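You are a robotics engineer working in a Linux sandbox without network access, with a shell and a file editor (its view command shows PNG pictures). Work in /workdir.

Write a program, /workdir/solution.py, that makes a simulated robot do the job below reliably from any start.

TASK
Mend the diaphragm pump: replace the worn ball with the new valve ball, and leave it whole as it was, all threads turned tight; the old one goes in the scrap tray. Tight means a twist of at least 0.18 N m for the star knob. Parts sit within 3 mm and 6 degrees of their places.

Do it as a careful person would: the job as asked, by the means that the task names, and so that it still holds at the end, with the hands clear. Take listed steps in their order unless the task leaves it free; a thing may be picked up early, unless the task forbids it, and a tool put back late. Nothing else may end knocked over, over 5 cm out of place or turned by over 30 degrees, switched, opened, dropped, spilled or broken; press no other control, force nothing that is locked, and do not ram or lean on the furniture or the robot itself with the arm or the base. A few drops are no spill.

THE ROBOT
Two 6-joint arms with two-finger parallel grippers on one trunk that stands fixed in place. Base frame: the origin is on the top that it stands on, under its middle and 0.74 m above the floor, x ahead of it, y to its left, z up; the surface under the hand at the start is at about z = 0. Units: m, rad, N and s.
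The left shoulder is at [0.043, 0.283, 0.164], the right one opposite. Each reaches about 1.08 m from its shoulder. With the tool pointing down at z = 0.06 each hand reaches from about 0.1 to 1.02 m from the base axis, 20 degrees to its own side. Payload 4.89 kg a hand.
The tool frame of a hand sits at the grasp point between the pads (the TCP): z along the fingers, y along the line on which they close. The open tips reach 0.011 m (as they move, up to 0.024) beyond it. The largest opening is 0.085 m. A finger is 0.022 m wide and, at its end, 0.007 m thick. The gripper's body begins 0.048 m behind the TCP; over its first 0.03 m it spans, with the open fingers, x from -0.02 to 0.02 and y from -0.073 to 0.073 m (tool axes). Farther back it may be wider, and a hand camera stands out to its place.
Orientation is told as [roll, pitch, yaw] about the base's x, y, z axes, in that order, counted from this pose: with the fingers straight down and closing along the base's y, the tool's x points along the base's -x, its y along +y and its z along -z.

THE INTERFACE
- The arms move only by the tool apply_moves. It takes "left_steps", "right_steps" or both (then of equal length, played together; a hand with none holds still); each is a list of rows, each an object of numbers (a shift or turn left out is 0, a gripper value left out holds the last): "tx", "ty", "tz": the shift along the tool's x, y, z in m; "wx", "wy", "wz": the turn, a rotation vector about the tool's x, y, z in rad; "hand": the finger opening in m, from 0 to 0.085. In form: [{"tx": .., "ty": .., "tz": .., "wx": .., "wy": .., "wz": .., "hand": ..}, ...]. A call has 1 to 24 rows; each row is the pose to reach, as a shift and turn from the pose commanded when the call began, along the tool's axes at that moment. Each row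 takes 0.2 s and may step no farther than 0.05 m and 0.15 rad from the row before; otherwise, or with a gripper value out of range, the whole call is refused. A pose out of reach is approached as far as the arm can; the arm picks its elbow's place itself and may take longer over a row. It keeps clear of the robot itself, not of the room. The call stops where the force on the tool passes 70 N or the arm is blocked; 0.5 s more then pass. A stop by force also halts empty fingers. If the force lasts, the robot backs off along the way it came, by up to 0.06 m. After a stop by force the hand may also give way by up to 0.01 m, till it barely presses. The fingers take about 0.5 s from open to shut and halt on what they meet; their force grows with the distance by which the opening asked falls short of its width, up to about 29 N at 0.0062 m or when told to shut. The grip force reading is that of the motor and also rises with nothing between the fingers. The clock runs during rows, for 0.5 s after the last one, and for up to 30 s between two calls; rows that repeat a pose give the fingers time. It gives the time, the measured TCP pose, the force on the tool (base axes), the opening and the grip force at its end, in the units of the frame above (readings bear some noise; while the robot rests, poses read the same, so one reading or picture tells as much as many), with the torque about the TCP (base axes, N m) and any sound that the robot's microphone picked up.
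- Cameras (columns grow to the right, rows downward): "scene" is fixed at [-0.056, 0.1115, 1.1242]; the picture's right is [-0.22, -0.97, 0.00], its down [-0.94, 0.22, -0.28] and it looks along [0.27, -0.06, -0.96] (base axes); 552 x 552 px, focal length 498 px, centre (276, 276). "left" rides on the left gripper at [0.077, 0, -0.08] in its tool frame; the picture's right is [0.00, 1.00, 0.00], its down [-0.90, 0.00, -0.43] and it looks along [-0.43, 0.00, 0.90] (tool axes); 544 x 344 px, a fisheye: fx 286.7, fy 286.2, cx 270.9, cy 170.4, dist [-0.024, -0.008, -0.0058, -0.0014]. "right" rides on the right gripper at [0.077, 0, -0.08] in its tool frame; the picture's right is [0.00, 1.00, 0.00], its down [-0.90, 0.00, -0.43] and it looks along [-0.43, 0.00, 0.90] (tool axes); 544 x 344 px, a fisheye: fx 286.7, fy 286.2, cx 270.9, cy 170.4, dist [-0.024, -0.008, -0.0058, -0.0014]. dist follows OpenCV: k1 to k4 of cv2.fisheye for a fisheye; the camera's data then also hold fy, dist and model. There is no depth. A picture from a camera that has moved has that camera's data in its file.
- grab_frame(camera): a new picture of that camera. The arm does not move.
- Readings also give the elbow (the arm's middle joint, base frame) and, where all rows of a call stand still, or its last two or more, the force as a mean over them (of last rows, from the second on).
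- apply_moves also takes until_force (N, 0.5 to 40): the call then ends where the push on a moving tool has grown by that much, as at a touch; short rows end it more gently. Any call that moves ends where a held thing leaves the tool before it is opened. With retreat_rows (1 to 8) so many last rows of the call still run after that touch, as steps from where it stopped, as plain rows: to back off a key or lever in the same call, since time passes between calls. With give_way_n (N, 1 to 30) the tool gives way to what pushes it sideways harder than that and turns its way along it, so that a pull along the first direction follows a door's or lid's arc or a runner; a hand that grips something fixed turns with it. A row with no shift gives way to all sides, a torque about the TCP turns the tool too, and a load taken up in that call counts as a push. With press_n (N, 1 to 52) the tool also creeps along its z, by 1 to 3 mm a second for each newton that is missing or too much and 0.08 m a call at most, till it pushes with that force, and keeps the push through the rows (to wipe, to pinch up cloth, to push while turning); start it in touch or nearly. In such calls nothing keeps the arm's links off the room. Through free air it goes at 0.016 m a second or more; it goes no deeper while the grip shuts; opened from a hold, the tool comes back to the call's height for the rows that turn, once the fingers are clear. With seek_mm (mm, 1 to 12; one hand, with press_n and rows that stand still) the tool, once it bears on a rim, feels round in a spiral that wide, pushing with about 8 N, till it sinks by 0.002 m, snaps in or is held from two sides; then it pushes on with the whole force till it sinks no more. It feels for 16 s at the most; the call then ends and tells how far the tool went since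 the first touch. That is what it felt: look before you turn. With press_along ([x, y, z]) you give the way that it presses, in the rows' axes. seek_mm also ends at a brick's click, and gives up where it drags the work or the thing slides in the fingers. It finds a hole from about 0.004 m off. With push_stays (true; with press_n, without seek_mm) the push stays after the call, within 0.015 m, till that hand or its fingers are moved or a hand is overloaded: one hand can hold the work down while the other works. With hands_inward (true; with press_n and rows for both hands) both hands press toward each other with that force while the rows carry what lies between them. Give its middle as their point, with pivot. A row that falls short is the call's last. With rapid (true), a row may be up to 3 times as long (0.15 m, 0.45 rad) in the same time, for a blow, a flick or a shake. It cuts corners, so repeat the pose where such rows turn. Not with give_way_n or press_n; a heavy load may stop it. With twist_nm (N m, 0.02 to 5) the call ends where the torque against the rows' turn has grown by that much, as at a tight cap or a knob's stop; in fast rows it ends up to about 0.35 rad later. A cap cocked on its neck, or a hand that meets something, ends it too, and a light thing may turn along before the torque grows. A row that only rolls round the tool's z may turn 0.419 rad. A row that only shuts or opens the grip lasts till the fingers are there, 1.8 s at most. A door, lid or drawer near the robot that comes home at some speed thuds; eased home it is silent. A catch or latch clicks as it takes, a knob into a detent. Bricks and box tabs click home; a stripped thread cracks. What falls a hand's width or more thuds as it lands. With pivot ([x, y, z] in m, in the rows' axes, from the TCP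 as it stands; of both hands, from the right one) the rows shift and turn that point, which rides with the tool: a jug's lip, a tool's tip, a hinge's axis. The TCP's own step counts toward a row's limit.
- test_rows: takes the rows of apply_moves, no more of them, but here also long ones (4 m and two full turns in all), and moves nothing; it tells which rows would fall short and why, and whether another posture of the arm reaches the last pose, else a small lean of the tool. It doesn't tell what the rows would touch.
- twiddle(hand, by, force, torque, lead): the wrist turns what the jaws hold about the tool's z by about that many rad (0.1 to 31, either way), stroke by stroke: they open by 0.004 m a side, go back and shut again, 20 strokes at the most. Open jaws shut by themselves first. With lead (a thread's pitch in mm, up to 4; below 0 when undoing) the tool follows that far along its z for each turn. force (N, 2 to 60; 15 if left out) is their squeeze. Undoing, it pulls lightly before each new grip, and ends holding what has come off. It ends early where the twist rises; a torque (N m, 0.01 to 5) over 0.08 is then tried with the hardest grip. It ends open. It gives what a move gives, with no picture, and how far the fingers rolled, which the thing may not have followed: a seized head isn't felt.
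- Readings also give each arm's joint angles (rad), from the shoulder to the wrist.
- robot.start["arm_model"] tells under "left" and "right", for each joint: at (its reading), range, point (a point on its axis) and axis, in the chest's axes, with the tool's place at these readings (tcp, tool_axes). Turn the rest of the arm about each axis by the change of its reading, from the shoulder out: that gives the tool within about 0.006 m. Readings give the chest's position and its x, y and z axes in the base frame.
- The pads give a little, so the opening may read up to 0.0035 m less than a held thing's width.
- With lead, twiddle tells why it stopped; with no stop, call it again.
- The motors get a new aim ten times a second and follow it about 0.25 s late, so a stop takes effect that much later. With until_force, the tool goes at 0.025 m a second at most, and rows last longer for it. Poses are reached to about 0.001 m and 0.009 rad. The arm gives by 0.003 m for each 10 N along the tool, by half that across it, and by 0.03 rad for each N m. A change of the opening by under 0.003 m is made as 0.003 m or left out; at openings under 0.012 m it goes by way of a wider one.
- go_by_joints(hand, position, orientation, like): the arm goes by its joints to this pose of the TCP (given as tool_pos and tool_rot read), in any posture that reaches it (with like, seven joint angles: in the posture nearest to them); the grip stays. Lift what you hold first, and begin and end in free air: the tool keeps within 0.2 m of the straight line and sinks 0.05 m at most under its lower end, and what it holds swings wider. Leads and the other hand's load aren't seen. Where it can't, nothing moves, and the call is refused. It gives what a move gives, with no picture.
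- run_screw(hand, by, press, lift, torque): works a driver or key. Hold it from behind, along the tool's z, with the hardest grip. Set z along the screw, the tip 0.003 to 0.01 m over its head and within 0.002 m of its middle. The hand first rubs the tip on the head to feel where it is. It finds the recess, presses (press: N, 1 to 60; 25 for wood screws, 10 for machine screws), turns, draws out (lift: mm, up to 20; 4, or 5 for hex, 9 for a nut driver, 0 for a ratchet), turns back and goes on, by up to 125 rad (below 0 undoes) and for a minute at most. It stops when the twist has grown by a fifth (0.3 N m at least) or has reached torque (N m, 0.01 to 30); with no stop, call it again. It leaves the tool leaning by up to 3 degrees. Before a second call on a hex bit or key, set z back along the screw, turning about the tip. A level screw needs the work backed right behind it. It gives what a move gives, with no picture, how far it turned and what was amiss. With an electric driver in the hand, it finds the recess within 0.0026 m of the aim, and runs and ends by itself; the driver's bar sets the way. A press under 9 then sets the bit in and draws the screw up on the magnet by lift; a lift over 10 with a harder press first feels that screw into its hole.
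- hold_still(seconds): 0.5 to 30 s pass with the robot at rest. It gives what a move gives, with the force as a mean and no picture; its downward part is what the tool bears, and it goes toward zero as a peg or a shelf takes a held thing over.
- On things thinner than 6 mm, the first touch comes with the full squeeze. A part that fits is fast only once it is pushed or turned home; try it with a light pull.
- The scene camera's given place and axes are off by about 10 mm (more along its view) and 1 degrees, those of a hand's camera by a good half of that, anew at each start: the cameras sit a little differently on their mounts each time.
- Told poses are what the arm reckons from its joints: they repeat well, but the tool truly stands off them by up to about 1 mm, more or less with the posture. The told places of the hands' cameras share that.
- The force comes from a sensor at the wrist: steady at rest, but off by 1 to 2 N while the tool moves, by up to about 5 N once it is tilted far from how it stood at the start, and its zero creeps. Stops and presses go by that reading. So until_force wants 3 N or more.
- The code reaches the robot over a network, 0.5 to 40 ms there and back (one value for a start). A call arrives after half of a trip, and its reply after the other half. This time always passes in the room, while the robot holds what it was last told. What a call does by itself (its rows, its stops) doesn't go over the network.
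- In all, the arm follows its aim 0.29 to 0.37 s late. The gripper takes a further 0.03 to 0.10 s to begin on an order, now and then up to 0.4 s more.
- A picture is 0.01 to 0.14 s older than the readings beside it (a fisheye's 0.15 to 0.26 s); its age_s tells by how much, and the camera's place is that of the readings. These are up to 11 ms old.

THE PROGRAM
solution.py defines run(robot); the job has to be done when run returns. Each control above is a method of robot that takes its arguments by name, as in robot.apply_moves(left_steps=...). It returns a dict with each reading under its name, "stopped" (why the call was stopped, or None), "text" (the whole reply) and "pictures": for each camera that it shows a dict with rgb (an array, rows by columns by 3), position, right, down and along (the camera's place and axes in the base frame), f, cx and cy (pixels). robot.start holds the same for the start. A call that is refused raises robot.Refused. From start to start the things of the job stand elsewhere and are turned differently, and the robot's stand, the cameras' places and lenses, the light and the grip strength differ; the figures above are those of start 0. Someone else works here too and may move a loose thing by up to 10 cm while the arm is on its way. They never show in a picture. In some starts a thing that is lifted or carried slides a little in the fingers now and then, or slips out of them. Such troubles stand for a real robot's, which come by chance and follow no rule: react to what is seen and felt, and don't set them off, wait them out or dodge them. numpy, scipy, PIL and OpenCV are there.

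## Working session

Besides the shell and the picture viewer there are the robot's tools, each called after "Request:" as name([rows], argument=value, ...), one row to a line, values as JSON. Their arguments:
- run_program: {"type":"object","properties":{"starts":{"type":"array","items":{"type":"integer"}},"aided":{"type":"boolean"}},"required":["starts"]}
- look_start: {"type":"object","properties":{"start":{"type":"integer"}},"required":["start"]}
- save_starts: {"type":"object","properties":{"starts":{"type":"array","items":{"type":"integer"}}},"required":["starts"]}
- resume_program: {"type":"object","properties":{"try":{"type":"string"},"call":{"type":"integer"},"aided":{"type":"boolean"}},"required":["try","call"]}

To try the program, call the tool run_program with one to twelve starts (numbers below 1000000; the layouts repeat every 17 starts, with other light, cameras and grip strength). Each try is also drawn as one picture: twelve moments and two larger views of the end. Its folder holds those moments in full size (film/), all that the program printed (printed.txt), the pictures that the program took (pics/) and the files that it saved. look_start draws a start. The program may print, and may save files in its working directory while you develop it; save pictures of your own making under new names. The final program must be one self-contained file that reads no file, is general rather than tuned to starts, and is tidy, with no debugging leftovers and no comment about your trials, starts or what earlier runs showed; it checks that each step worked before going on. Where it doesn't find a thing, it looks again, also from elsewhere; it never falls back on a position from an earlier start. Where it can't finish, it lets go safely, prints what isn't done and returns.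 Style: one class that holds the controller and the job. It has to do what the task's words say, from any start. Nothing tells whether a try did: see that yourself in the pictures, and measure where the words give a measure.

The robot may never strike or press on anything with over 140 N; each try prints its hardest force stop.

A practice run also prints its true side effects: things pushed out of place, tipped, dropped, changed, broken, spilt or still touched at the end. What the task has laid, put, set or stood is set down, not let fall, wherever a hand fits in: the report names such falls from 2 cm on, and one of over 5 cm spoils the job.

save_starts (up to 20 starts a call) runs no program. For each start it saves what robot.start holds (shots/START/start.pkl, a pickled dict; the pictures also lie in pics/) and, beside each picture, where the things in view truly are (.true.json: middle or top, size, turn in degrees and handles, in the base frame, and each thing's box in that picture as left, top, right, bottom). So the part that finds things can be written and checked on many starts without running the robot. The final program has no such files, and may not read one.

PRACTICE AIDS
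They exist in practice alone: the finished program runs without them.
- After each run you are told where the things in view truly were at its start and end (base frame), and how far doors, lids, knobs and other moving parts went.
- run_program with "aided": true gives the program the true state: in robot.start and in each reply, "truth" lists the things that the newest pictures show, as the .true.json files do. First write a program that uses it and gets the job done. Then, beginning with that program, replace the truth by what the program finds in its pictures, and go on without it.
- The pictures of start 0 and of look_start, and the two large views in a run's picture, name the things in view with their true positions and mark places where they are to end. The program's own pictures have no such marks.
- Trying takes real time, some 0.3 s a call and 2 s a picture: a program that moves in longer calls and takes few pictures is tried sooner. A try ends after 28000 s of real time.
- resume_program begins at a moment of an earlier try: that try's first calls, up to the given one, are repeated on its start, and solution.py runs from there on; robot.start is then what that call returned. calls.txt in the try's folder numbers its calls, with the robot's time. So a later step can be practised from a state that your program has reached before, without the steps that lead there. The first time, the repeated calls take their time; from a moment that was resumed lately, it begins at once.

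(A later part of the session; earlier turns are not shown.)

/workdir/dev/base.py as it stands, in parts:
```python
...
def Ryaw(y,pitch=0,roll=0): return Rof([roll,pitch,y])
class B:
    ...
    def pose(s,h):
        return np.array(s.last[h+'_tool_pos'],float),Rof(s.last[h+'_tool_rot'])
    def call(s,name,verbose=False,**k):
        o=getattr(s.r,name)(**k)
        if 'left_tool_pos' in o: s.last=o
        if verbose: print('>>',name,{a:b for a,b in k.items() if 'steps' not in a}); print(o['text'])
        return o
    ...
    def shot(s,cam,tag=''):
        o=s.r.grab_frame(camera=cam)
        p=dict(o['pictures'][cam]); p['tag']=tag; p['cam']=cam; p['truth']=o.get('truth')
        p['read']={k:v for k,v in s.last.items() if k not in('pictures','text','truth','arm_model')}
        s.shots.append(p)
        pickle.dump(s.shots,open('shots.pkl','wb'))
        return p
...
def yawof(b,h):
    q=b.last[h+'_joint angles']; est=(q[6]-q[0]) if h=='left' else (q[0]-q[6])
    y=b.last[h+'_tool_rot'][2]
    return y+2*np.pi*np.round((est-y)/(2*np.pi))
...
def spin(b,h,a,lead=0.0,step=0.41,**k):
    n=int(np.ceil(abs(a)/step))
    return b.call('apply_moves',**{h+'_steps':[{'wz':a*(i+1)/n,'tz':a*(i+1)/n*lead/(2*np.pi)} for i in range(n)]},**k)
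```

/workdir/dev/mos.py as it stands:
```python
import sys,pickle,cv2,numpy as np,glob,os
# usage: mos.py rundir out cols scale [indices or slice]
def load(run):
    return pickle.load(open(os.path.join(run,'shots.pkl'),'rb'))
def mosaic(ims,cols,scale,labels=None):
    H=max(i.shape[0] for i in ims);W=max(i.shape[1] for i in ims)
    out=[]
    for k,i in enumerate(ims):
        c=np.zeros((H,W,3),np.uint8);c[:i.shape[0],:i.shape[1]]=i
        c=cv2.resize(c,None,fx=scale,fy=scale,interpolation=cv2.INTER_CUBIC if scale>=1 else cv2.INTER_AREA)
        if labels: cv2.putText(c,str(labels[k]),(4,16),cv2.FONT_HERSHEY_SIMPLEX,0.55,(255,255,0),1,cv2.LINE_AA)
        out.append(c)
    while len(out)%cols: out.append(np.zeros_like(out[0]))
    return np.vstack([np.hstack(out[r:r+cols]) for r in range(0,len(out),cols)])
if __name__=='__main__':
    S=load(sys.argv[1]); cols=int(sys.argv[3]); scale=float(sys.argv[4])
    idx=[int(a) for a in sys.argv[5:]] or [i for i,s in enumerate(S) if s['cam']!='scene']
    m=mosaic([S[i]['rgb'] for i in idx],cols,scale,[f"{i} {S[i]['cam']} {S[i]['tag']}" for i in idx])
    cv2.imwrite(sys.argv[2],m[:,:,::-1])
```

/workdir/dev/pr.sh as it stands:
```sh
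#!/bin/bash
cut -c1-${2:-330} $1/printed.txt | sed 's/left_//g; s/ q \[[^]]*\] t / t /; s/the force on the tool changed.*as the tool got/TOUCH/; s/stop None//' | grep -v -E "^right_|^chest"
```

```bash
cd /workdir
cat > dev/e9.py <<'EOF'
def run(robot):
    b=B(robot)
    def go(h,p,yaw,tilt=0):
        while abs(yawof(b,h)-yaw)>2.6: spin(b,h,-np.sign(yaw-yawof(b,h))*min(3.0,abs(yawof(b,h)-yaw)))
        R=Ryaw(yaw,tilt)
        for _ in range(3):
            rows=b.rows(h,p,R)
            b.call('apply_moves',**{h+'_steps':(rows+rows[-1:]*2)[:24]})
            if len(rows)<=22: break
        q,Q=b.pose(h)
        if np.linalg.norm(q-p)>0.004: print('short',h,p,q)
    m=[t for t in robot.start['truth'] if t['name']=='outlet manifold'][0]['centre']
    for h,s in (('left',1),('right',-1)):
        go(h,np.array([0.42,0.42*s,0.42]),0)
    for h,s in (('left',1),('right',-1)):
        go(h,np.array([0.17,0.18*s,0.42]),0); b.shot(h,'s0')
        go(h,np.array([0.22,0.24*s,0.42]),-s*np.pi/2); b.shot(h,'s1')
        go(h,np.array([0.24,0.12*s,0.42]),-s*np.pi); b.shot(h,'s2')
        go(h,np.array([m[0],m[1],0.25]),-s*np.pi); b.shot(h,'c0')
        go(h,np.array([m[0],m[1]+s*0.03,0.29]),-s*np.pi/2); b.shot(h,'c1')
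        go(h,np.array([m[0],m[1],0.25]),0); b.shot(h,'c2')
        go(h,np.array([0.3,0.2*s,0.42]),0)
        go(h,np.array([0.42,0.42*s,0.42]),0)
EOF
cat dev/base.py dev/e9.py > solution.py
```

```text
(no output)
```

Request:
run_program(starts=[1,3,4,5,6,8,11,12,15,16], aided=true)

```text
start 1: the program ran to its end; ended at 55 s after 30 calls; force stops 0; side effects: none; picture: runs/011_start1/film.png
truly, at the start (base frame, m): valve ball middle [0.255, 0.09, 0.013], turned -129.0 degrees; outlet manifold middle [0.165, 0.05, 0.149], turned -90.0 degrees; star knob middle [0.165, 0.147, 0.167], turned -90.0 degrees; star knob middle [0.165, -0.049, 0.167], turned -90.0 degrees; scrap tray top [0.26, -0.21, 0.004], turned -90.0 degrees; leaflet middle [0.402, 0.121, 0.133], turned -92.0 degrees
truly, at the end (base frame, m): valve ball middle [0.255, 0.09, 0.013], turned -129.0 degrees; outlet manifold middle [0.165, 0.05, 0.149], turned -90.0 degrees; star knob middle [0.165, 0.147, 0.167], turned -90.0 degrees; star knob middle [0.165, -0.049, 0.167], turned -90.0 degrees; scrap tray top [0.26, -0.21, 0.004], turned -90.0 degrees

start 3: the program ran to its end; ended at 57 s after 30 calls; force stops 0; side effects: none; picture: runs/011_start3/film.png
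truly, at the start (base frame, m): valve ball middle [0.277, -0.048, 0.013], turned 137.0 degrees; outlet manifold middle [0.135, -0.05, 0.149], turned 90.0 degrees; star knob middle [0.135, -0.147, 0.167], turned 90.0 degrees; star knob middle [0.135, 0.049, 0.167], turned 90.0 degrees; scrap tray top [0.04, 0.21, 0.004], turned 90.0 degrees
truly, at the end (base frame, m): valve ball middle [0.277, -0.048, 0.013], turned 137.0 degrees; outlet manifold middle [0.135, -0.05, 0.149], turned 90.0 degrees; star knob middle [0.135, -0.147, 0.167], turned 90.0 degrees; star knob middle [0.135, 0.049, 0.167], turned 90.0 degrees; scrap tray top [0.04, 0.21, 0.004], turned 90.0 degrees

start 4: the program ran to its end; ended at 54 s after 30 calls; force stops 0; side effects: none; picture: runs/011_start4/film.png
truly, at the start (base frame, m): valve ball middle [0.051, -0.067, 0.013], turned -44.0 degrees; outlet manifold middle [0.165, 0.05, 0.149], turned -90.0 degrees; star knob middle [0.165, 0.147, 0.167], turned -90.0 degrees; star knob middle [0.165, -0.049, 0.167], turned -90.0 degrees; scrap tray top [0.227, -0.18, 0.004], turned 93.0 degrees; leaflet middle [0.487, -0.021, 0.133], turned -79.0 degrees; diaphragms carton middle [0.63, 0.58, 0.025], turned -85.0 degrees
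truly, at the end (base frame, m): valve ball middle [0.051, -0.067, 0.013], turned -44.0 degrees; outlet manifold middle [0.165, 0.05, 0.149], turned -90.0 degrees; star knob middle [0.165, 0.147, 0.167], turned -90.0 degrees; star knob middle [0.165, -0.049, 0.167], turned -90.0 degrees; scrap tray top [0.227, -0.18, 0.004], turned 93.0 degrees

start 5: the program ran to its end; ended at 54 s after 30 calls; force stops 0; side effects: none; picture: runs/011_start5/film.png
truly, at the start (base frame, m): valve ball middle [0.04, 0.095, 0.013], turned -82.0 degrees; outlet manifold middle [0.165, 0.05, 0.149], turned -90.0 degrees; star knob middle [0.165, 0.147, 0.167], turned -90.0 degrees; star knob middle [0.165, -0.049, 0.167], turned -90.0 degrees; scrap tray top [0.26, -0.21, 0.004], turned -90.0 degrees; leaflet middle [0.523, 0.042, 0.133], turned -79.0 degrees; scrap tray middle [0.26, -0.21, 0.014], turned -90.0 degrees
truly, at the end (base frame, m): valve ball middle [0.04, 0.095, 0.013], turned -82.0 degrees; outlet manifold middle [0.165, 0.05, 0.149], turned -90.0 degrees; star knob middle [0.165, 0.147, 0.167], turned -90.0 degrees; star knob middle [0.165, -0.049, 0.167], turned -90.0 degrees; scrap tray top [0.26, -0.21, 0.004], turned -90.0 degrees

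start 6: the program ran to its end; ended at 55 s after 30 calls; force stops 0; side effects: none; picture: runs/011_start6/film.png
truly, at the start (base frame, m): valve ball middle [0.047, -0.181, 0.013], turned 46.0 degrees; outlet manifold middle [0.165, 0.05, 0.149], turned -90.0 degrees; star knob middle [0.165, 0.147, 0.167], turned -90.0 degrees; star knob middle [0.165, -0.049, 0.167], turned -90.0 degrees; scrap tray top [0.26, -0.21, 0.004], turned -90.0 degrees; leaflet middle [0.522, 0.187, 0.133], turned -90.0 degrees; valve seats carton middle [0.63, -0.48, 0.025], turned -93.0 degrees; scrap tray middle [0.26, -0.21, 0.014], turned -90.0 degrees
truly, at the end (base frame, m): valve ball middle [0.047, -0.181, 0.013], turned 46.0 degrees; outlet manifold middle [0.165, 0.05, 0.149], turned -90.0 degrees; star knob middle [0.165, 0.147, 0.167], turned -90.0 degrees; star knob middle [0.165, -0.049, 0.167], turned -90.0 degrees; scrap tray top [0.26, -0.21, 0.004], turned -90.0 degrees; leaflet middle [0.522, 0.187, 0.133], turned -90.0 degrees

start 8: the program ran to its end; ended at 56 s after 30 calls; force stops 0; side effects: none; picture: runs/011_start8/film.png
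truly, at the start (base frame, m): valve ball middle [0.253, 0.045, 0.013], turned 154.0 degrees; outlet manifold middle [0.135, -0.05, 0.149], turned 90.0 degrees; star knob middle [0.135, -0.147, 0.167], turned 90.0 degrees; star knob middle [0.135, 0.049, 0.167], turned 90.0 degrees; scrap tray top [0.04, 0.21, 0.004], turned 90.0 degrees
truly, at the end (base frame, m): valve ball middle [0.253, 0.045, 0.013], turned 154.0 degrees; outlet manifold middle [0.135, -0.05, 0.149], turned 90.0 degrees; star knob middle [0.135, -0.147, 0.167], turned 90.0 degrees; star knob middle [0.135, 0.049, 0.167], turned 90.0 degrees; scrap tray top [0.04, 0.21, 0.004], turned 90.0 degrees

start 11: the program ran to its end; ended at 55 s after 30 calls; force stops 0; side effects: none; picture: runs/011_start11/film.png
truly, at the start (base frame, m): valve ball middle [0.228, 0.175, 0.013], turned 155.0 degrees; outlet manifold middle [0.135, -0.05, 0.149], turned 90.0 degrees; star knob middle [0.135, -0.147, 0.167], turned 90.0 degrees; star knob middle [0.135, 0.049, 0.167], turned 90.0 degrees; scrap tray top [0.04, 0.21, 0.004], turned 90.0 degrees
truly, at the end (base frame, m): valve ball middle [0.228, 0.175, 0.013], turned 155.0 degrees; outlet manifold middle [0.135, -0.05, 0.149], turned 90.0 degrees; star knob middle [0.135, -0.147, 0.167], turned 90.0 degrees; star knob middle [0.135, 0.049, 0.167], turned 90.0 degrees; scrap tray top [0.04, 0.21, 0.004], turned 90.0 degrees

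start 12: the program ran to its end; ended at 54 s after 30 calls; force stops 0; side effects: none; picture: runs/011_start12/film.png
truly, at the start (base frame, m): valve ball middle [0.251, 0.079, 0.013], turned 27.0 degrees; outlet manifold middle [0.165, 0.05, 0.149], turned -90.0 degrees; star knob middle [0.165, 0.147, 0.167], turned -90.0 degrees; star knob middle [0.165, -0.049, 0.167], turned -90.0 degrees; scrap tray top [0.26, -0.21, 0.004], turned -90.0 degrees; leaflet middle [0.424, 0.146, 0.133], turned -78.0 degrees
truly, at the end (base frame, m): valve ball middle [0.251, 0.079, 0.013], turned 27.0 degrees; outlet manifold middle [0.165, 0.05, 0.149], turned -90.0 degrees; star knob middle [0.165, 0.147, 0.167], turned -90.0 degrees; star knob middle [0.165, -0.049, 0.167], turned -90.0 degrees; scrap tray top [0.26, -0.21, 0.004], turned -90.0 degrees; leaflet middle [0.424, 0.146, 0.133], turned -78.0 degrees

start 15: the program ran to its end; ended at 54 s after 30 calls; force stops 0; side effects: none; picture: runs/011_start15/film.png
truly, at the start (base frame, m): valve ball middle [0.257, -0.148, 0.013], turned -97.0 degrees; outlet manifold middle [0.135, -0.05, 0.149], turned 90.0 degrees; star knob middle [0.135, -0.147, 0.167], turned 90.0 degrees; star knob middle [0.135, 0.049, 0.167], turned 90.0 degrees; scrap tray top [0.04, 0.21, 0.004], turned 90.0 degrees
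truly, at the end (base frame, m): valve ball middle [0.257, -0.148, 0.013], turned -97.0 degrees; outlet manifold middle [0.135, -0.05, 0.149], turned 90.0 degrees; star knob middle [0.135, -0.147, 0.167], turned 90.0 degrees; star knob middle [0.135, 0.049, 0.167], turned 90.0 degrees; scrap tray top [0.04, 0.21, 0.004], turned 90.0 degrees

start 16: the program ran to its end; ended at 54 s after 30 calls; force stops 0; side effects: none; picture: runs/011_start16/film.png
truly, at the start (base frame, m): valve ball middle [0.279, 0.015, 0.013], turned -169.0 degrees; outlet manifold middle [0.165, 0.05, 0.149], turned -90.0 degrees; star knob middle [0.165, 0.147, 0.167], turned -90.0 degrees; star knob middle [0.165, -0.049, 0.167], turned -90.0 degrees; scrap tray top [0.26, -0.21, 0.004], turned -90.0 degrees; leaflet middle [0.454, -0.016, 0.133], turned -99.0 degrees
truly, at the end (base frame, m): valve ball middle [0.279, 0.015, 0.013], turned -169.0 degrees; outlet manifold middle [0.165, 0.05, 0.149], turned -90.0 degrees; star knob middle [0.165, 0.147, 0.167], turned -90.0 degrees; star knob middle [0.165, -0.049, 0.167], turned -90.0 degrees; scrap tray top [0.26, -0.21, 0.004], turned -90.0 degrees
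```

```bash
cd /workdir; cat runs/011_*/printed.txt; python3 -c "
import sys,glob; sys.path.insert(0,'dev')
from mos import *
ims=[];lab=[]
for r,idx in (('1',(0,1,2,6,7,8)),('3',(0,1,2,6,7,8)),('12',(0,1,2,3,4,5))):
    S=load('runs/011_start'+r)
    for i in idx: ims.append(S[i]['rgb']); lab.append(r+S[i]['cam']+S[i]['tag'])
cv2.imwrite('v/a.png',mosaic(ims,3,0.8,lab)[:,:,::-1])"
```

```text
(no output)
```

View /workdir/v/a.png

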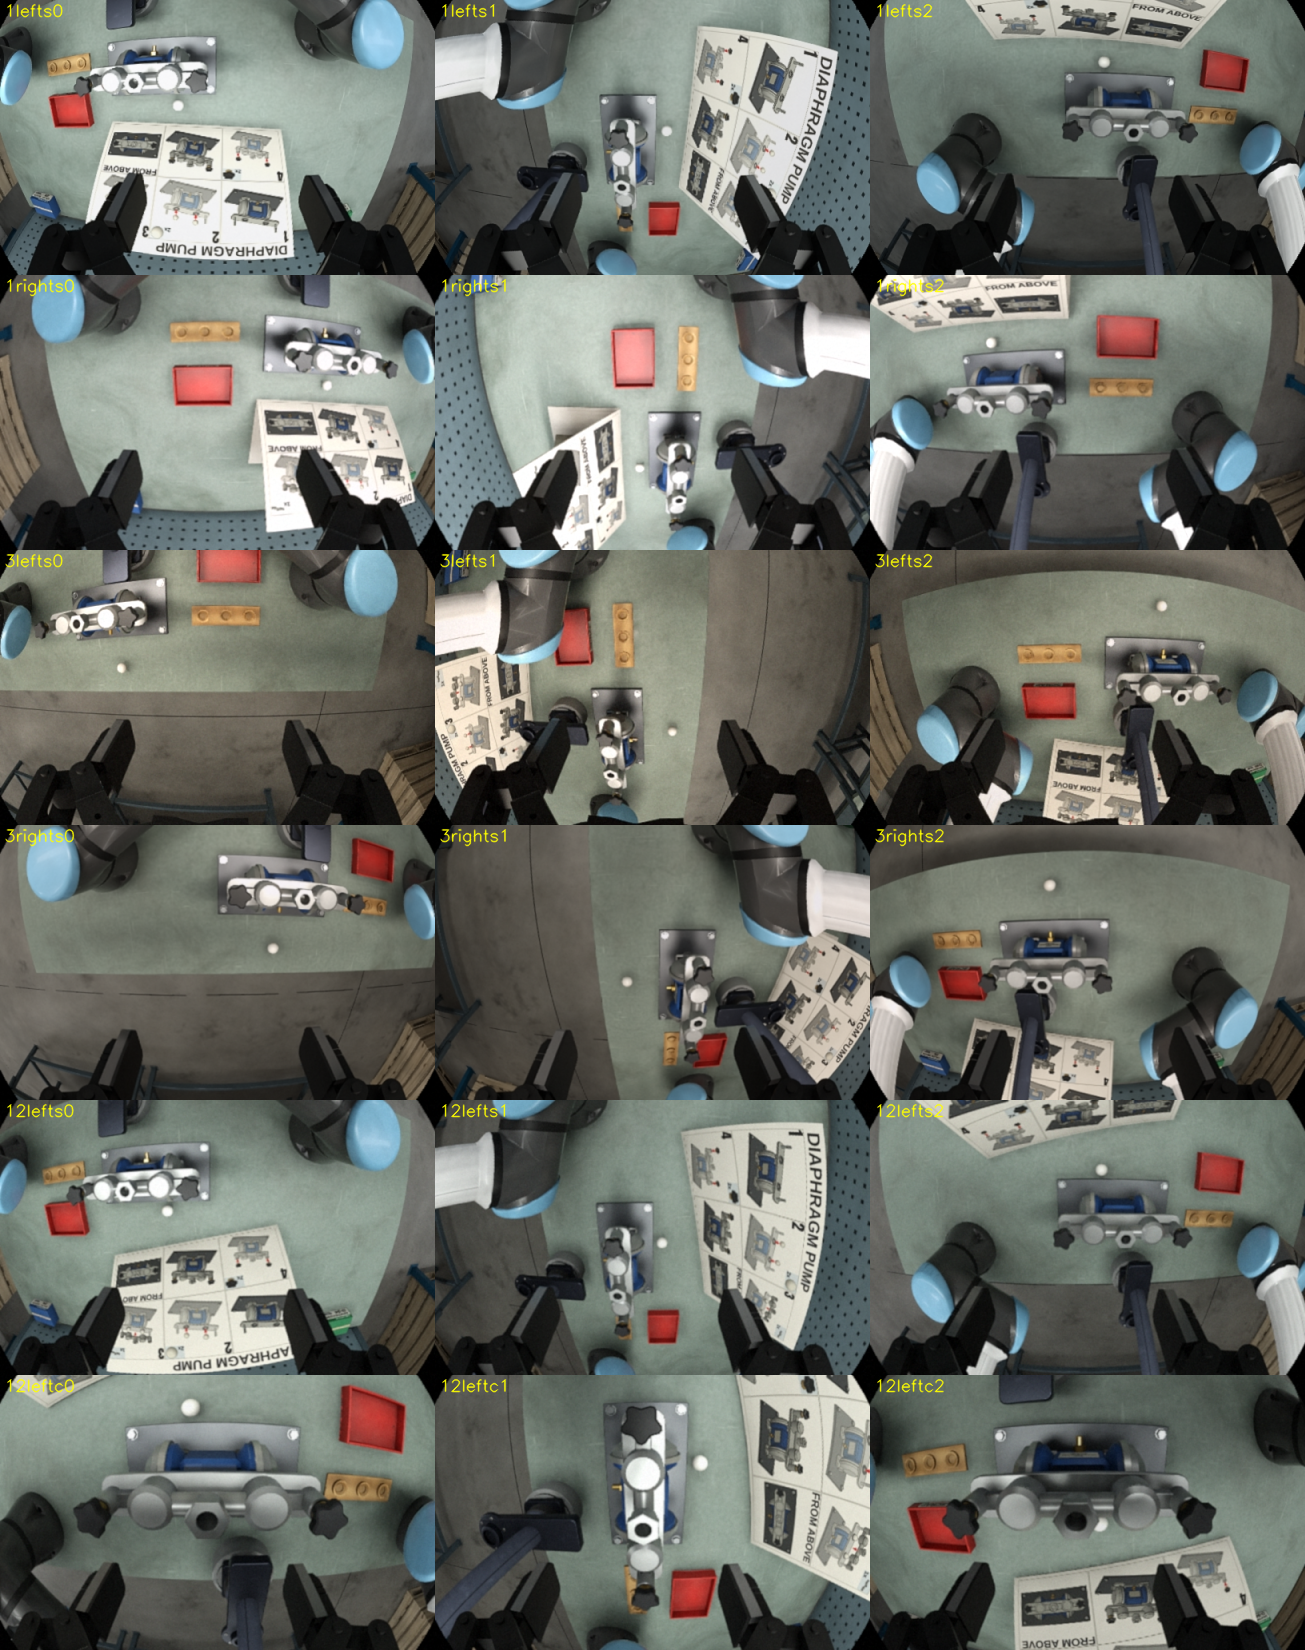

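```bash
cd /workdir && cat dev/base.py && cat dev/cam.py && cat dev/mos.py && ls -R | head -100
```

```text
import numpy as np, cv2, pickle, math
from scipy.spatial.transform import Rotation as Rot
R0=np.diag([-1.,1.,-1.])
def Rof(rpy): return Rot.from_euler('xyz',rpy).as_matrix()@R0
def rpyof(R): return Rot.from_matrix(R@R0).as_euler('xyz')
def Ryaw(y,pitch=0,roll=0): return Rof([roll,pitch,y])
class B:
    def __init__(s,robot):
        s.r=robot; s.last=robot.start; s.n=0; s.shots=[]
    def pose(s,h):
        return np.array(s.last[h+'_tool_pos'],float),Rof(s.last[h+'_tool_rot'])
    def call(s,name,verbose=False,**k):
        o=getattr(s.r,name)(**k)
        if 'left_tool_pos' in o: s.last=o
        if verbose: print('>>',name,{a:b for a,b in k.items() if 'steps' not in a}); print(o['text'])
        return o
    def rows(s,h,p,R=None,hand=None,step=0.04,astep=0.13,n=None):
        p0,Ra=s.pose(h)
        if R is None: R=Ra
        d=Ra.T@(np.array(p)-p0); w=Rot.from_matrix(Ra.T@R).as_rotvec()
        n=n or max(1,int(np.ceil(max(np.linalg.norm(d)/step,np.linalg.norm(w)/astep))))
        out=[]
        for i in range(1,n+1):
            f=i/n
            r=dict(zip(['tx','ty','tz','wx','wy','wz'],[float(x) for x in np.r_[d*f,w*f]]))
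            if hand is not None: r['hand']=float(hand)
            out.append(r)
        return out
    def move(s,h,p,R=None,hand=None,step=0.04,astep=0.13,verbose=False,**k):
        if R is None: R=s.pose(h)[1]
        for _ in range(6):
            rows=s.rows(h,p,R,hand,step,astep)
            o=s.call('apply_moves',verbose=verbose,**{h+'_steps':rows[:24]},**k)
            if o['stopped'] or len(rows)<=24: break
        q,Q=s.pose(h)
        print('move',h,np.round(p,4),'err',np.round((q-p)*1000,1),np.round(np.degrees(Rot.from_matrix(Q@R.T).as_rotvec()),2),'stop',o['stopped'],'F',o[h+'_force'],'w',o[h+'_gripper_width'],'q',o[h+'_joint angles'],'t',o['clock'])
        return o
    def grip(s,h,w,n=1,verbose=False):
        o=s.call('apply_moves',verbose=verbose,**{h+'_steps':[{'hand':float(w)}]*n})
        print('grip',h,w,'->',o[h+'_gripper_width'],o[h+'_gripper_force'],'F',o[h+'_force'],'T',o[h+'_ft_torque'],o['stopped'])
        return o
    def shot(s,cam,tag=''):
        o=s.r.grab_frame(camera=cam)
        p=dict(o['pictures'][cam]); p['tag']=tag; p['cam']=cam; p['truth']=o.get('truth')
        p['read']={k:v for k,v in s.last.items() if k not in('pictures','text','truth','arm_model')}
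        s.shots.append(p)
        pickle.dump(s.shots,open('shots.pkl','wb'))
        return p
def short(o,h='left'):
    other='right_' if h=='left' else 'left_'
    return ' | '.join(l for l in o['text'].split('\n') if not l.startswith((other,'chest',h+'_elbow')))
def tr(o,skip=('leaflet','scrap tray','ball rest')):
    for t in o.get('truth') or []:
        if t['name'] not in skip and 'carton' not in t['name']: print('    T',t['name'],t.get('centre'),t.get('size'),'yaw',t['yaw'],'tilt',t.get('tilt'),t.get('foot_top_z'))
def yawof(b,h):
    q=b.last[h+'_joint angles']; est=(q[6]-q[0]) if h=='left' else (q[0]-q[6])
    y=b.last[h+'_tool_rot'][2]
    return y+2*np.pi*np.round((est-y)/(2*np.pi))
def turn(b,h,yaw):
    while abs(yawof(b,h)-yaw)>2.5:
        y=yawof(b,h); b.move(h,b.pose(h)[0],Ryaw(y+2.4*np.sign(yaw-y)))
    b.move(h,b.pose(h)[0],Ryaw(yaw))
def find(p,name,near):
    c=[t for t in p['truth'] if t['name']==name]
    return min(c,key=lambda t:np.hypot(t['centre'][0]-near[0],t['centre'][1]-near[1]))
def show(p,name,near):
    t=find(p,name,near); print('    T',name,t['centre'],'yaw',t['yaw'],'tilt',t['tilt'],t['foot_top_z'])
def brief(o,h,tag):
    print(tag,o[h+'_tool_pos'],o[h+'_tool_rot'],'F',o[h+'_force'],'T',o[h+'_ft_torque'],'w',o[h+'_gripper_width'],o['stopped'],[ (k,v) for k,v in o.items() if not k.startswith(('left','right','chest','text','truth','pictures','stopped','stops so'))])
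def spin(b,h,a,lead=0.0,step=0.41,**k):
    n=int(np.ceil(abs(a)/step))
    return b.call('apply_moves',**{h+'_steps':[{'wz':a*(i+1)/n,'tz':a*(i+1)/n*lead/(2*np.pi)} for i in range(n)]},**k)
import numpy as np,cv2
class Cam:
    def __init__(s,p):
        s.p=p; s.rgb=p['rgb']; s.o=np.array(p['position'],float)
        M=np.array([p['right'],p['down'],p['along']],float).T
        u,_,vt=np.linalg.svd(M); s.R=u@vt
        s.f=np.array([p['f'],p.get('fy',p['f'])]); s.c=np.array([p['cx'],p['cy']])
        s.k=np.array(p['dist']) if p.get('model')=='fisheye' else None
    def proj(s,P):
        q=(np.asarray(P,float)-s.o)@s.R
        if s.k is None: return q[...,:2]/q[...,2:]*s.f+s.c
        r=np.hypot(q[...,0],q[...,1]); t=np.arctan2(r,q[...,2]); t2=t*t
        td=t*(1+t2*(s.k[0]+t2*(s.k[1]+t2*(s.k[2]+t2*s.k[3]))))
        return q[...,:2]*(td/np.maximum(r,1e-12))[...,None]*s.f+s.c
    def ray(s,uv):
        m=(np.asarray(uv,float)-s.c)/s.f
        if s.k is None: d=np.concatenate([m,np.ones(m.shape[:-1]+(1,))],-1)
        else:
            td=np.hypot(m[...,0],m[...,1]); t=td.copy()
            for _ in range(10):
                t2=t*t; t=td/(1+t2*(s.k[0]+t2*(s.k[1]+t2*(s.k[2]+t2*s.k[3]))))
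            d=np.concatenate([m*(np.sin(t)/np.maximum(td,1e-12))[...,None],np.cos(t)[...,None]],-1)
        d=d@s.R.T
        return d/np.linalg.norm(d,axis=-1,keepdims=True)
    def onz(s,uv,z):
        d=s.ray(uv); return s.o+d*((z-s.o[2])/d[...,2:3])
    def ortho(s,c,z,half,res):
        hx,hy=half
        xs=c[0]+np.arange(hx,-hx,-res); ys=c[1]+np.arange(hy,-hy,-res)
        X,Y=np.meshgrid(xs,ys,indexing='ij')
        uv=s.proj(np.stack([X,Y,np.full_like(X,z)],-1)).astype(np.float32)
        return cv2.remap(s.rgb,uv[...,0],uv[...,1],cv2.INTER_CUBIC)
def tri(cams,uvs):
    A=np.zeros((3,3));b=np.zeros(3)
    for c,uv in zip(cams,uvs):
        d=c.ray(np.array(uv,float)); M=np.eye(3)-np.outer(d,d); A+=M;b+=M@c.o
    P=np.linalg.solve(A,b)
    return P,[np.round(c.proj(P)-uv,1) for c,uv in zip(cams,uvs)]
import sys,pickle,cv2,numpy as np,glob,os
# usage: mos.py rundir out cols scale [indices or slice]
def load(run):
    return pickle.load(open(os.path.join(run,'shots.pkl'),'rb'))
def mosaic(ims,cols,scale,labels=None):
    H=max(i.shape[0] for i in ims);W=max(i.shape[1] for i in ims)
    out=[]
    for k,i in enumerate(ims):
        c=np.zeros((H,W,3),np.uint8);c[:i.shape[0],:i.shape[1]]=i
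        c=cv2.resize(c,None,fx=scale,fy=scale,interpolation=cv2.INTER_CUBIC if scale>=1 else cv2.INTER_AREA)
        if labels: cv2.putText(c,str(labels[k]),(4,16),cv2.FONT_HERSHEY_SIMPLEX,0.55,(255,255,0),1,cv2.LINE_AA)
        out.append(c)
    while len(out)%cols: out.append(np.zeros_like(out[0]))
    return np.vstack([np.hstack(out[r:r+cols]) for r in range(0,len(out),cols)])
if __name__=='__main__':
    S=load(sys.argv[1]); cols=int(sys.argv[3]); scale=float(sys.argv[4])
    idx=[int(a) for a in sys.argv[5:]] or [i for i,s in enumerate(S) if s['cam']!='scene']
    m=mosaic([S[i]['rgb'] for i in idx],cols,scale,[f"{i} {S[i]['cam']} {S[i]['tag']}" for i in idx])
    cv2.imwrite(sys.argv[2],m[:,:,::-1])
.:
dev
pics
runs
shots
solution.py
start0
v

./dev:
base.py
cam.py
e1.py
e2.py
e3.py
e4.py
e5.py
e6.py
e7.py
e8.py
e9.py
mos.py
pr.sh

./pics:

./runs:
002_start0
003_start0
004_start0
005_start0
006_start0
007_start0
008_start0
009_start0
010_start0
010_start2
011_start1
011_start11
011_start12
011_start15
011_start16
011_start3
011_start4
011_start5
011_start6
011_start8

./runs/002_start0:
calls.txt
film
film.png
pics
printed.txt
shots.pkl
solution.py

./runs/002_start0/film:
00_0s.png
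01_7s.png
02_7s.png
03_7s.png
04_7s.png
05_13s.png
06_13s.png
07_13s.png
08_13s.png
09_21s.png
10_21s.png
11_25s.png

./runs/002_start0/pics:
000_left.json
000_left.png
000_right.json
000_right.png
000_scene.json
000_scene.png
002_left.json
002_left.png
003_left.json
003_left.png
005_left.json
005_left.png
008_left.json
008_left.png
009_scene.json
009_scene.png
011_left.json
011_left.png
013_left.json
013_left.png
016_left.json
016_left.png
017_scene.json
017_scene.png
019_left.json
019_left.png
021_left.json
```

```bash
cd /workdir && cat dev/e9.py; cat shots/0/pics/*scene.true.json | head -150; python3 -c "
import pickle
s=pickle.load(open('shots/0/start.pkl','rb'))
for k,v in s.items():
    if k!='pictures': print(k, v)
print({k:{a:b for a,b in v.items() if a!='rgb'} for k,v in s['pictures'].items()})
"
```

```text
def run(robot):
    b=B(robot)
    def go(h,p,yaw,tilt=0):
        while abs(yawof(b,h)-yaw)>2.6: spin(b,h,-np.sign(yaw-yawof(b,h))*min(3.0,abs(yawof(b,h)-yaw)))
        R=Ryaw(yaw,tilt)
        for _ in range(3):
            rows=b.rows(h,p,R)
            b.call('apply_moves',**{h+'_steps':(rows+rows[-1:]*2)[:24]})
            if len(rows)<=22: break
        q,Q=b.pose(h)
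        if np.linalg.norm(q-p)>0.004: print('short',h,p,q)
    m=[t for t in robot.start['truth'] if t['name']=='outlet manifold'][0]['centre']
    for h,s in (('left',1),('right',-1)):
        go(h,np.array([0.42,0.42*s,0.42]),0)
    for h,s in (('left',1),('right',-1)):
        go(h,np.array([0.17,0.18*s,0.42]),0); b.shot(h,'s0')
        go(h,np.array([0.22,0.24*s,0.42]),-s*np.pi/2); b.shot(h,'s1')
        go(h,np.array([0.24,0.12*s,0.42]),-s*np.pi); b.shot(h,'s2')
        go(h,np.array([m[0],m[1],0.25]),-s*np.pi); b.shot(h,'c0')
        go(h,np.array([m[0],m[1]+s*0.03,0.29]),-s*np.pi/2); b.shot(h,'c1')
        go(h,np.array([m[0],m[1],0.25]),0); b.shot(h,'c2')
        go(h,np.array([0.3,0.2*s,0.42]),0)
        go(h,np.array([0.42,0.42*s,0.42]),0)
{"time_s": 0.0, "things": [{"name": "valve ball", "centre": [0.023, -0.101, 0.013], "size": [0.025, 0.025, 0.025], "yaw": 16.0, "tilt": 0, "foot_top_z": [0.0, 0.025], "box": [355, 359, 367, 371]}, {"name": "outlet manifold", "centre": [0.165, 0.05, 0.149], "size": [0.22, 0.042, 0.054], "yaw": -90.0, "tilt": 0, "foot_top_z": [0.122, 0.176], "box": [230, 290, 332, 325]}, {"name": "star knob", "centre": [0.165, 0.147, 0.167], "size": [0.033, 0.035, 0.022], "yaw": -90.0, "tilt": 0, "foot_top_z": [0.156, 0.178], "box": [225, 305, 242, 322]}, {"name": "star knob", "centre": [0.165, -0.049, 0.167], "size": [0.033, 0.035, 0.022], "yaw": -90.0, "tilt": 0, "foot_top_z": [0.156, 0.178], "box": [320, 283, 338, 300]}, {"name": "scrap tray", "top": [0.26, -0.21, 0.004], "size": [0.12, 0.08], "yaw": -90.0}, {"name": "leaflet", "centre": [0.478, -0.053, 0.133], "size": [0.42, 0.193, 0.265], "yaw": -97.0, "tilt": 0, "foot_top_z": [0.0, 0.265], "box": [190, 100, 395, 234]}]}stopped None
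text clock: 0.0
left_tool_pos: [0.5123, 0.2293, 0.4241]
left_tool_rot: [0.0, 0.0, 0.0]
left_force: [-0.1, -0.1, -0.2]
left_ft_torque: [0.01, -0.01, 0.0]
left_gripper_width: 0.0851
left_gripper_force: 0.1
left_joint angles: [0.122, -0.028, 0.0, 1.4, 1.372, 1.571, 0.122]
left_elbow: [0.0469, 0.4148, 0.5889]
right_tool_pos: [0.4174, -0.2254, 0.4632]
right_tool_rot: [0.0, -0.001, 0.0]
right_force: [0.2, -0.1, 0.0]
right_ft_torque: [0.02, 0.02, 0.0]
right_gripper_width: 0.0851
right_gripper_force: 0.1
right_joint angles: [0.162, -0.208, 0.0, 1.454, 1.248, 1.571, 0.162]
right_elbow: [-0.0279, -0.4271, 0.5801]
chest position: [0.0001, 0.0, 0.1638]
chest axes: [[1.0, -0.0002, 0.0], [0.0002, 1.0, 0.0], [0.0, 0.0, 1.0]]
clock 0.0
left_tool_pos [0.5123, 0.2293, 0.4241]
left_tool_rot [0.0, 0.0, 0.0]
left_force [-0.1, -0.1, -0.2]
left_ft_torque [0.01, -0.01, 0.0]
left_gripper_width 0.0851
left_gripper_force 0.1
left_joint angles [0.122, -0.028, 0.0, 1.4, 1.372, 1.571, 0.122]
left_elbow [0.0469, 0.4148, 0.5889]
right_tool_pos [0.4174, -0.2254, 0.4632]
right_tool_rot [0.0, -0.001, 0.0]
right_force [0.2, -0.1, 0.0]
right_ft_torque [0.02, 0.02, 0.0]
right_gripper_width 0.0851
right_gripper_force 0.1
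right_joint angles [0.162, -0.208, 0.0, 1.454, 1.248, 1.571, 0.162]
right_elbow [-0.0279, -0.4271, 0.5801]
chest position [0.0001, 0.0, 0.1638]
chest axes [[1.0, -0.0002, 0.0], [0.0002, 1.0, 0.0], [0.0, 0.0, 1.0]]
arm_model {'left': {'at': [0.122, -0.02862, 0.00017, 1.40045, 1.37148, 1.57045, 0.12182], 'range': [[-2.96706, 2.96706], [-1.65806, 1.95477], [0.0, 0.0], [0.03491, 2.86234], [-1.15192, 4.76475], [-2.96706, 2.96706], [-3.05433, 3.05433]], 'point': [[0.06, 0.42, 0.0], [0.0432, 0.283, 0.0], [0.0432, 0.283, 0.0], [0.047, 0.4145, 0.4249], [0.4285, 0.3678, 0.5023], [0.413, 0.2417, 0.5023], [0.5122, 0.2295, 0.4023]], 'axis': [[0.0, 0.0, -1.0], [0.1217, 0.9926, 0.0], [0.0, 0.0, 0.0], [0.1217, 0.9926, 0.0], [-0.1217, -0.9926, 0.0], [0.9926, -0.1217, -0.0003], [0.0003, 0.0003, 1.0]], 'slides': [False, False, False, False, False, False, False], 'tcp': [0.5122, 0.2295, 0.2603], 'tool_axes': [[-1.0, 0.0001, 0.0003], [0.0001, 1.0, -0.0003], [-0.0003, -0.0003, -1.0]]}, 'right': {'at': [0.16266, -0.20769, 0.0, 1.45403, 1.24826, 1.57045, 0.16319], 'range': [[-2.96706, 2.96706], [-1.65806, 1.95477], [0.0, 0.0], [0.03491, 2.86234], [-1.15192, 4.76475], [-2.96706, 2.96706], [-3.05433, 3.05433]], 'point': [[0.06, -0.42, 0.0], [0.0376, -0.2838, 0.0], [0.0376, -0.2838, 0.0], [-0.0276, -0.4273, 0.4159], [0.339, -0.3671, 0.5409], [0.3184, -0.2418, 0.5409], [0.4173, -0.2255, 0.4411]], 'axis': [[0.0, 0.0, 1.0], [-0.162, 0.9868, 0.0], [0.0, 0.0, 0.0], [-0.162, 0.9868, 0.0], [0.162, -0.9868, 0.0], [-0.9868, -0.162, -0.0019], [0.0018, 0.0006, -1.0]], 'slides': [False, False, False, False, False, False, False], 'tcp': [0.4175, -0.2254, 0.299], 'tool_axes': [[-1.0, 0.0005, -0.0018], [0.0005, 1.0, 0.0006], [0.0018, 0.0006, -1.0]]}}
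{'scene': {'position': array([-0.056 ,  0.1115,  1.1242]), 'right': array([-0.2249, -0.9744,  0.    ]), 'down': array([-0.9354,  0.2159, -0.28  ]), 'along': array([ 0.2728, -0.0629, -0.96  ]), 'f': 497.5, 'cx': 276.0, 'cy': 276.0, 'age_s': 0.1}, 'right': {'position': array([ 0.3405, -0.2254,  0.5434]), 'right': array([6.0e-04, 1.0e+00, 1.8e-03]), 'down': array([ 0.9021, -0.0013,  0.4317]), 'along': array([ 0.4317,  0.0015, -0.9021]), 'f': 286.7, 'cx': 270.9, 'cy': 170.4, 'fy': 286.2, 'dist': array([-0.024 , -0.008 , -0.0058, -0.0014]), 'model': 'fisheye', 'age_s': 0.21}, 'left': {'position': array([0.435 , 0.2304, 0.5045]), 'right': array([6.e-04, 1.e+00, 8.e-04]), 'down': array([ 0.9029, -0.001 ,  0.4297]), 'along': array([ 4.297e-01,  4.000e-04, -9.030e-01]), 'f': 286.7, 'cx': 270.9, 'cy': 170.4, 'fy': 286.2, 'dist': array([-0.024 , -0.008 , -0.0058, -0.0014]), 'model': 'fisheye', 'age_s': 0.223}}
```

```bash
cd /workdir && python3 dev/mos.py runs/011_start1 v/a.png 3 1.0 && python3 dev/mos.py runs/011_start3 v/b.png 3 1.0 && python3 dev/mos.py runs/006_start0 v/c.png 3 1.0
```

```text
(no output)
```

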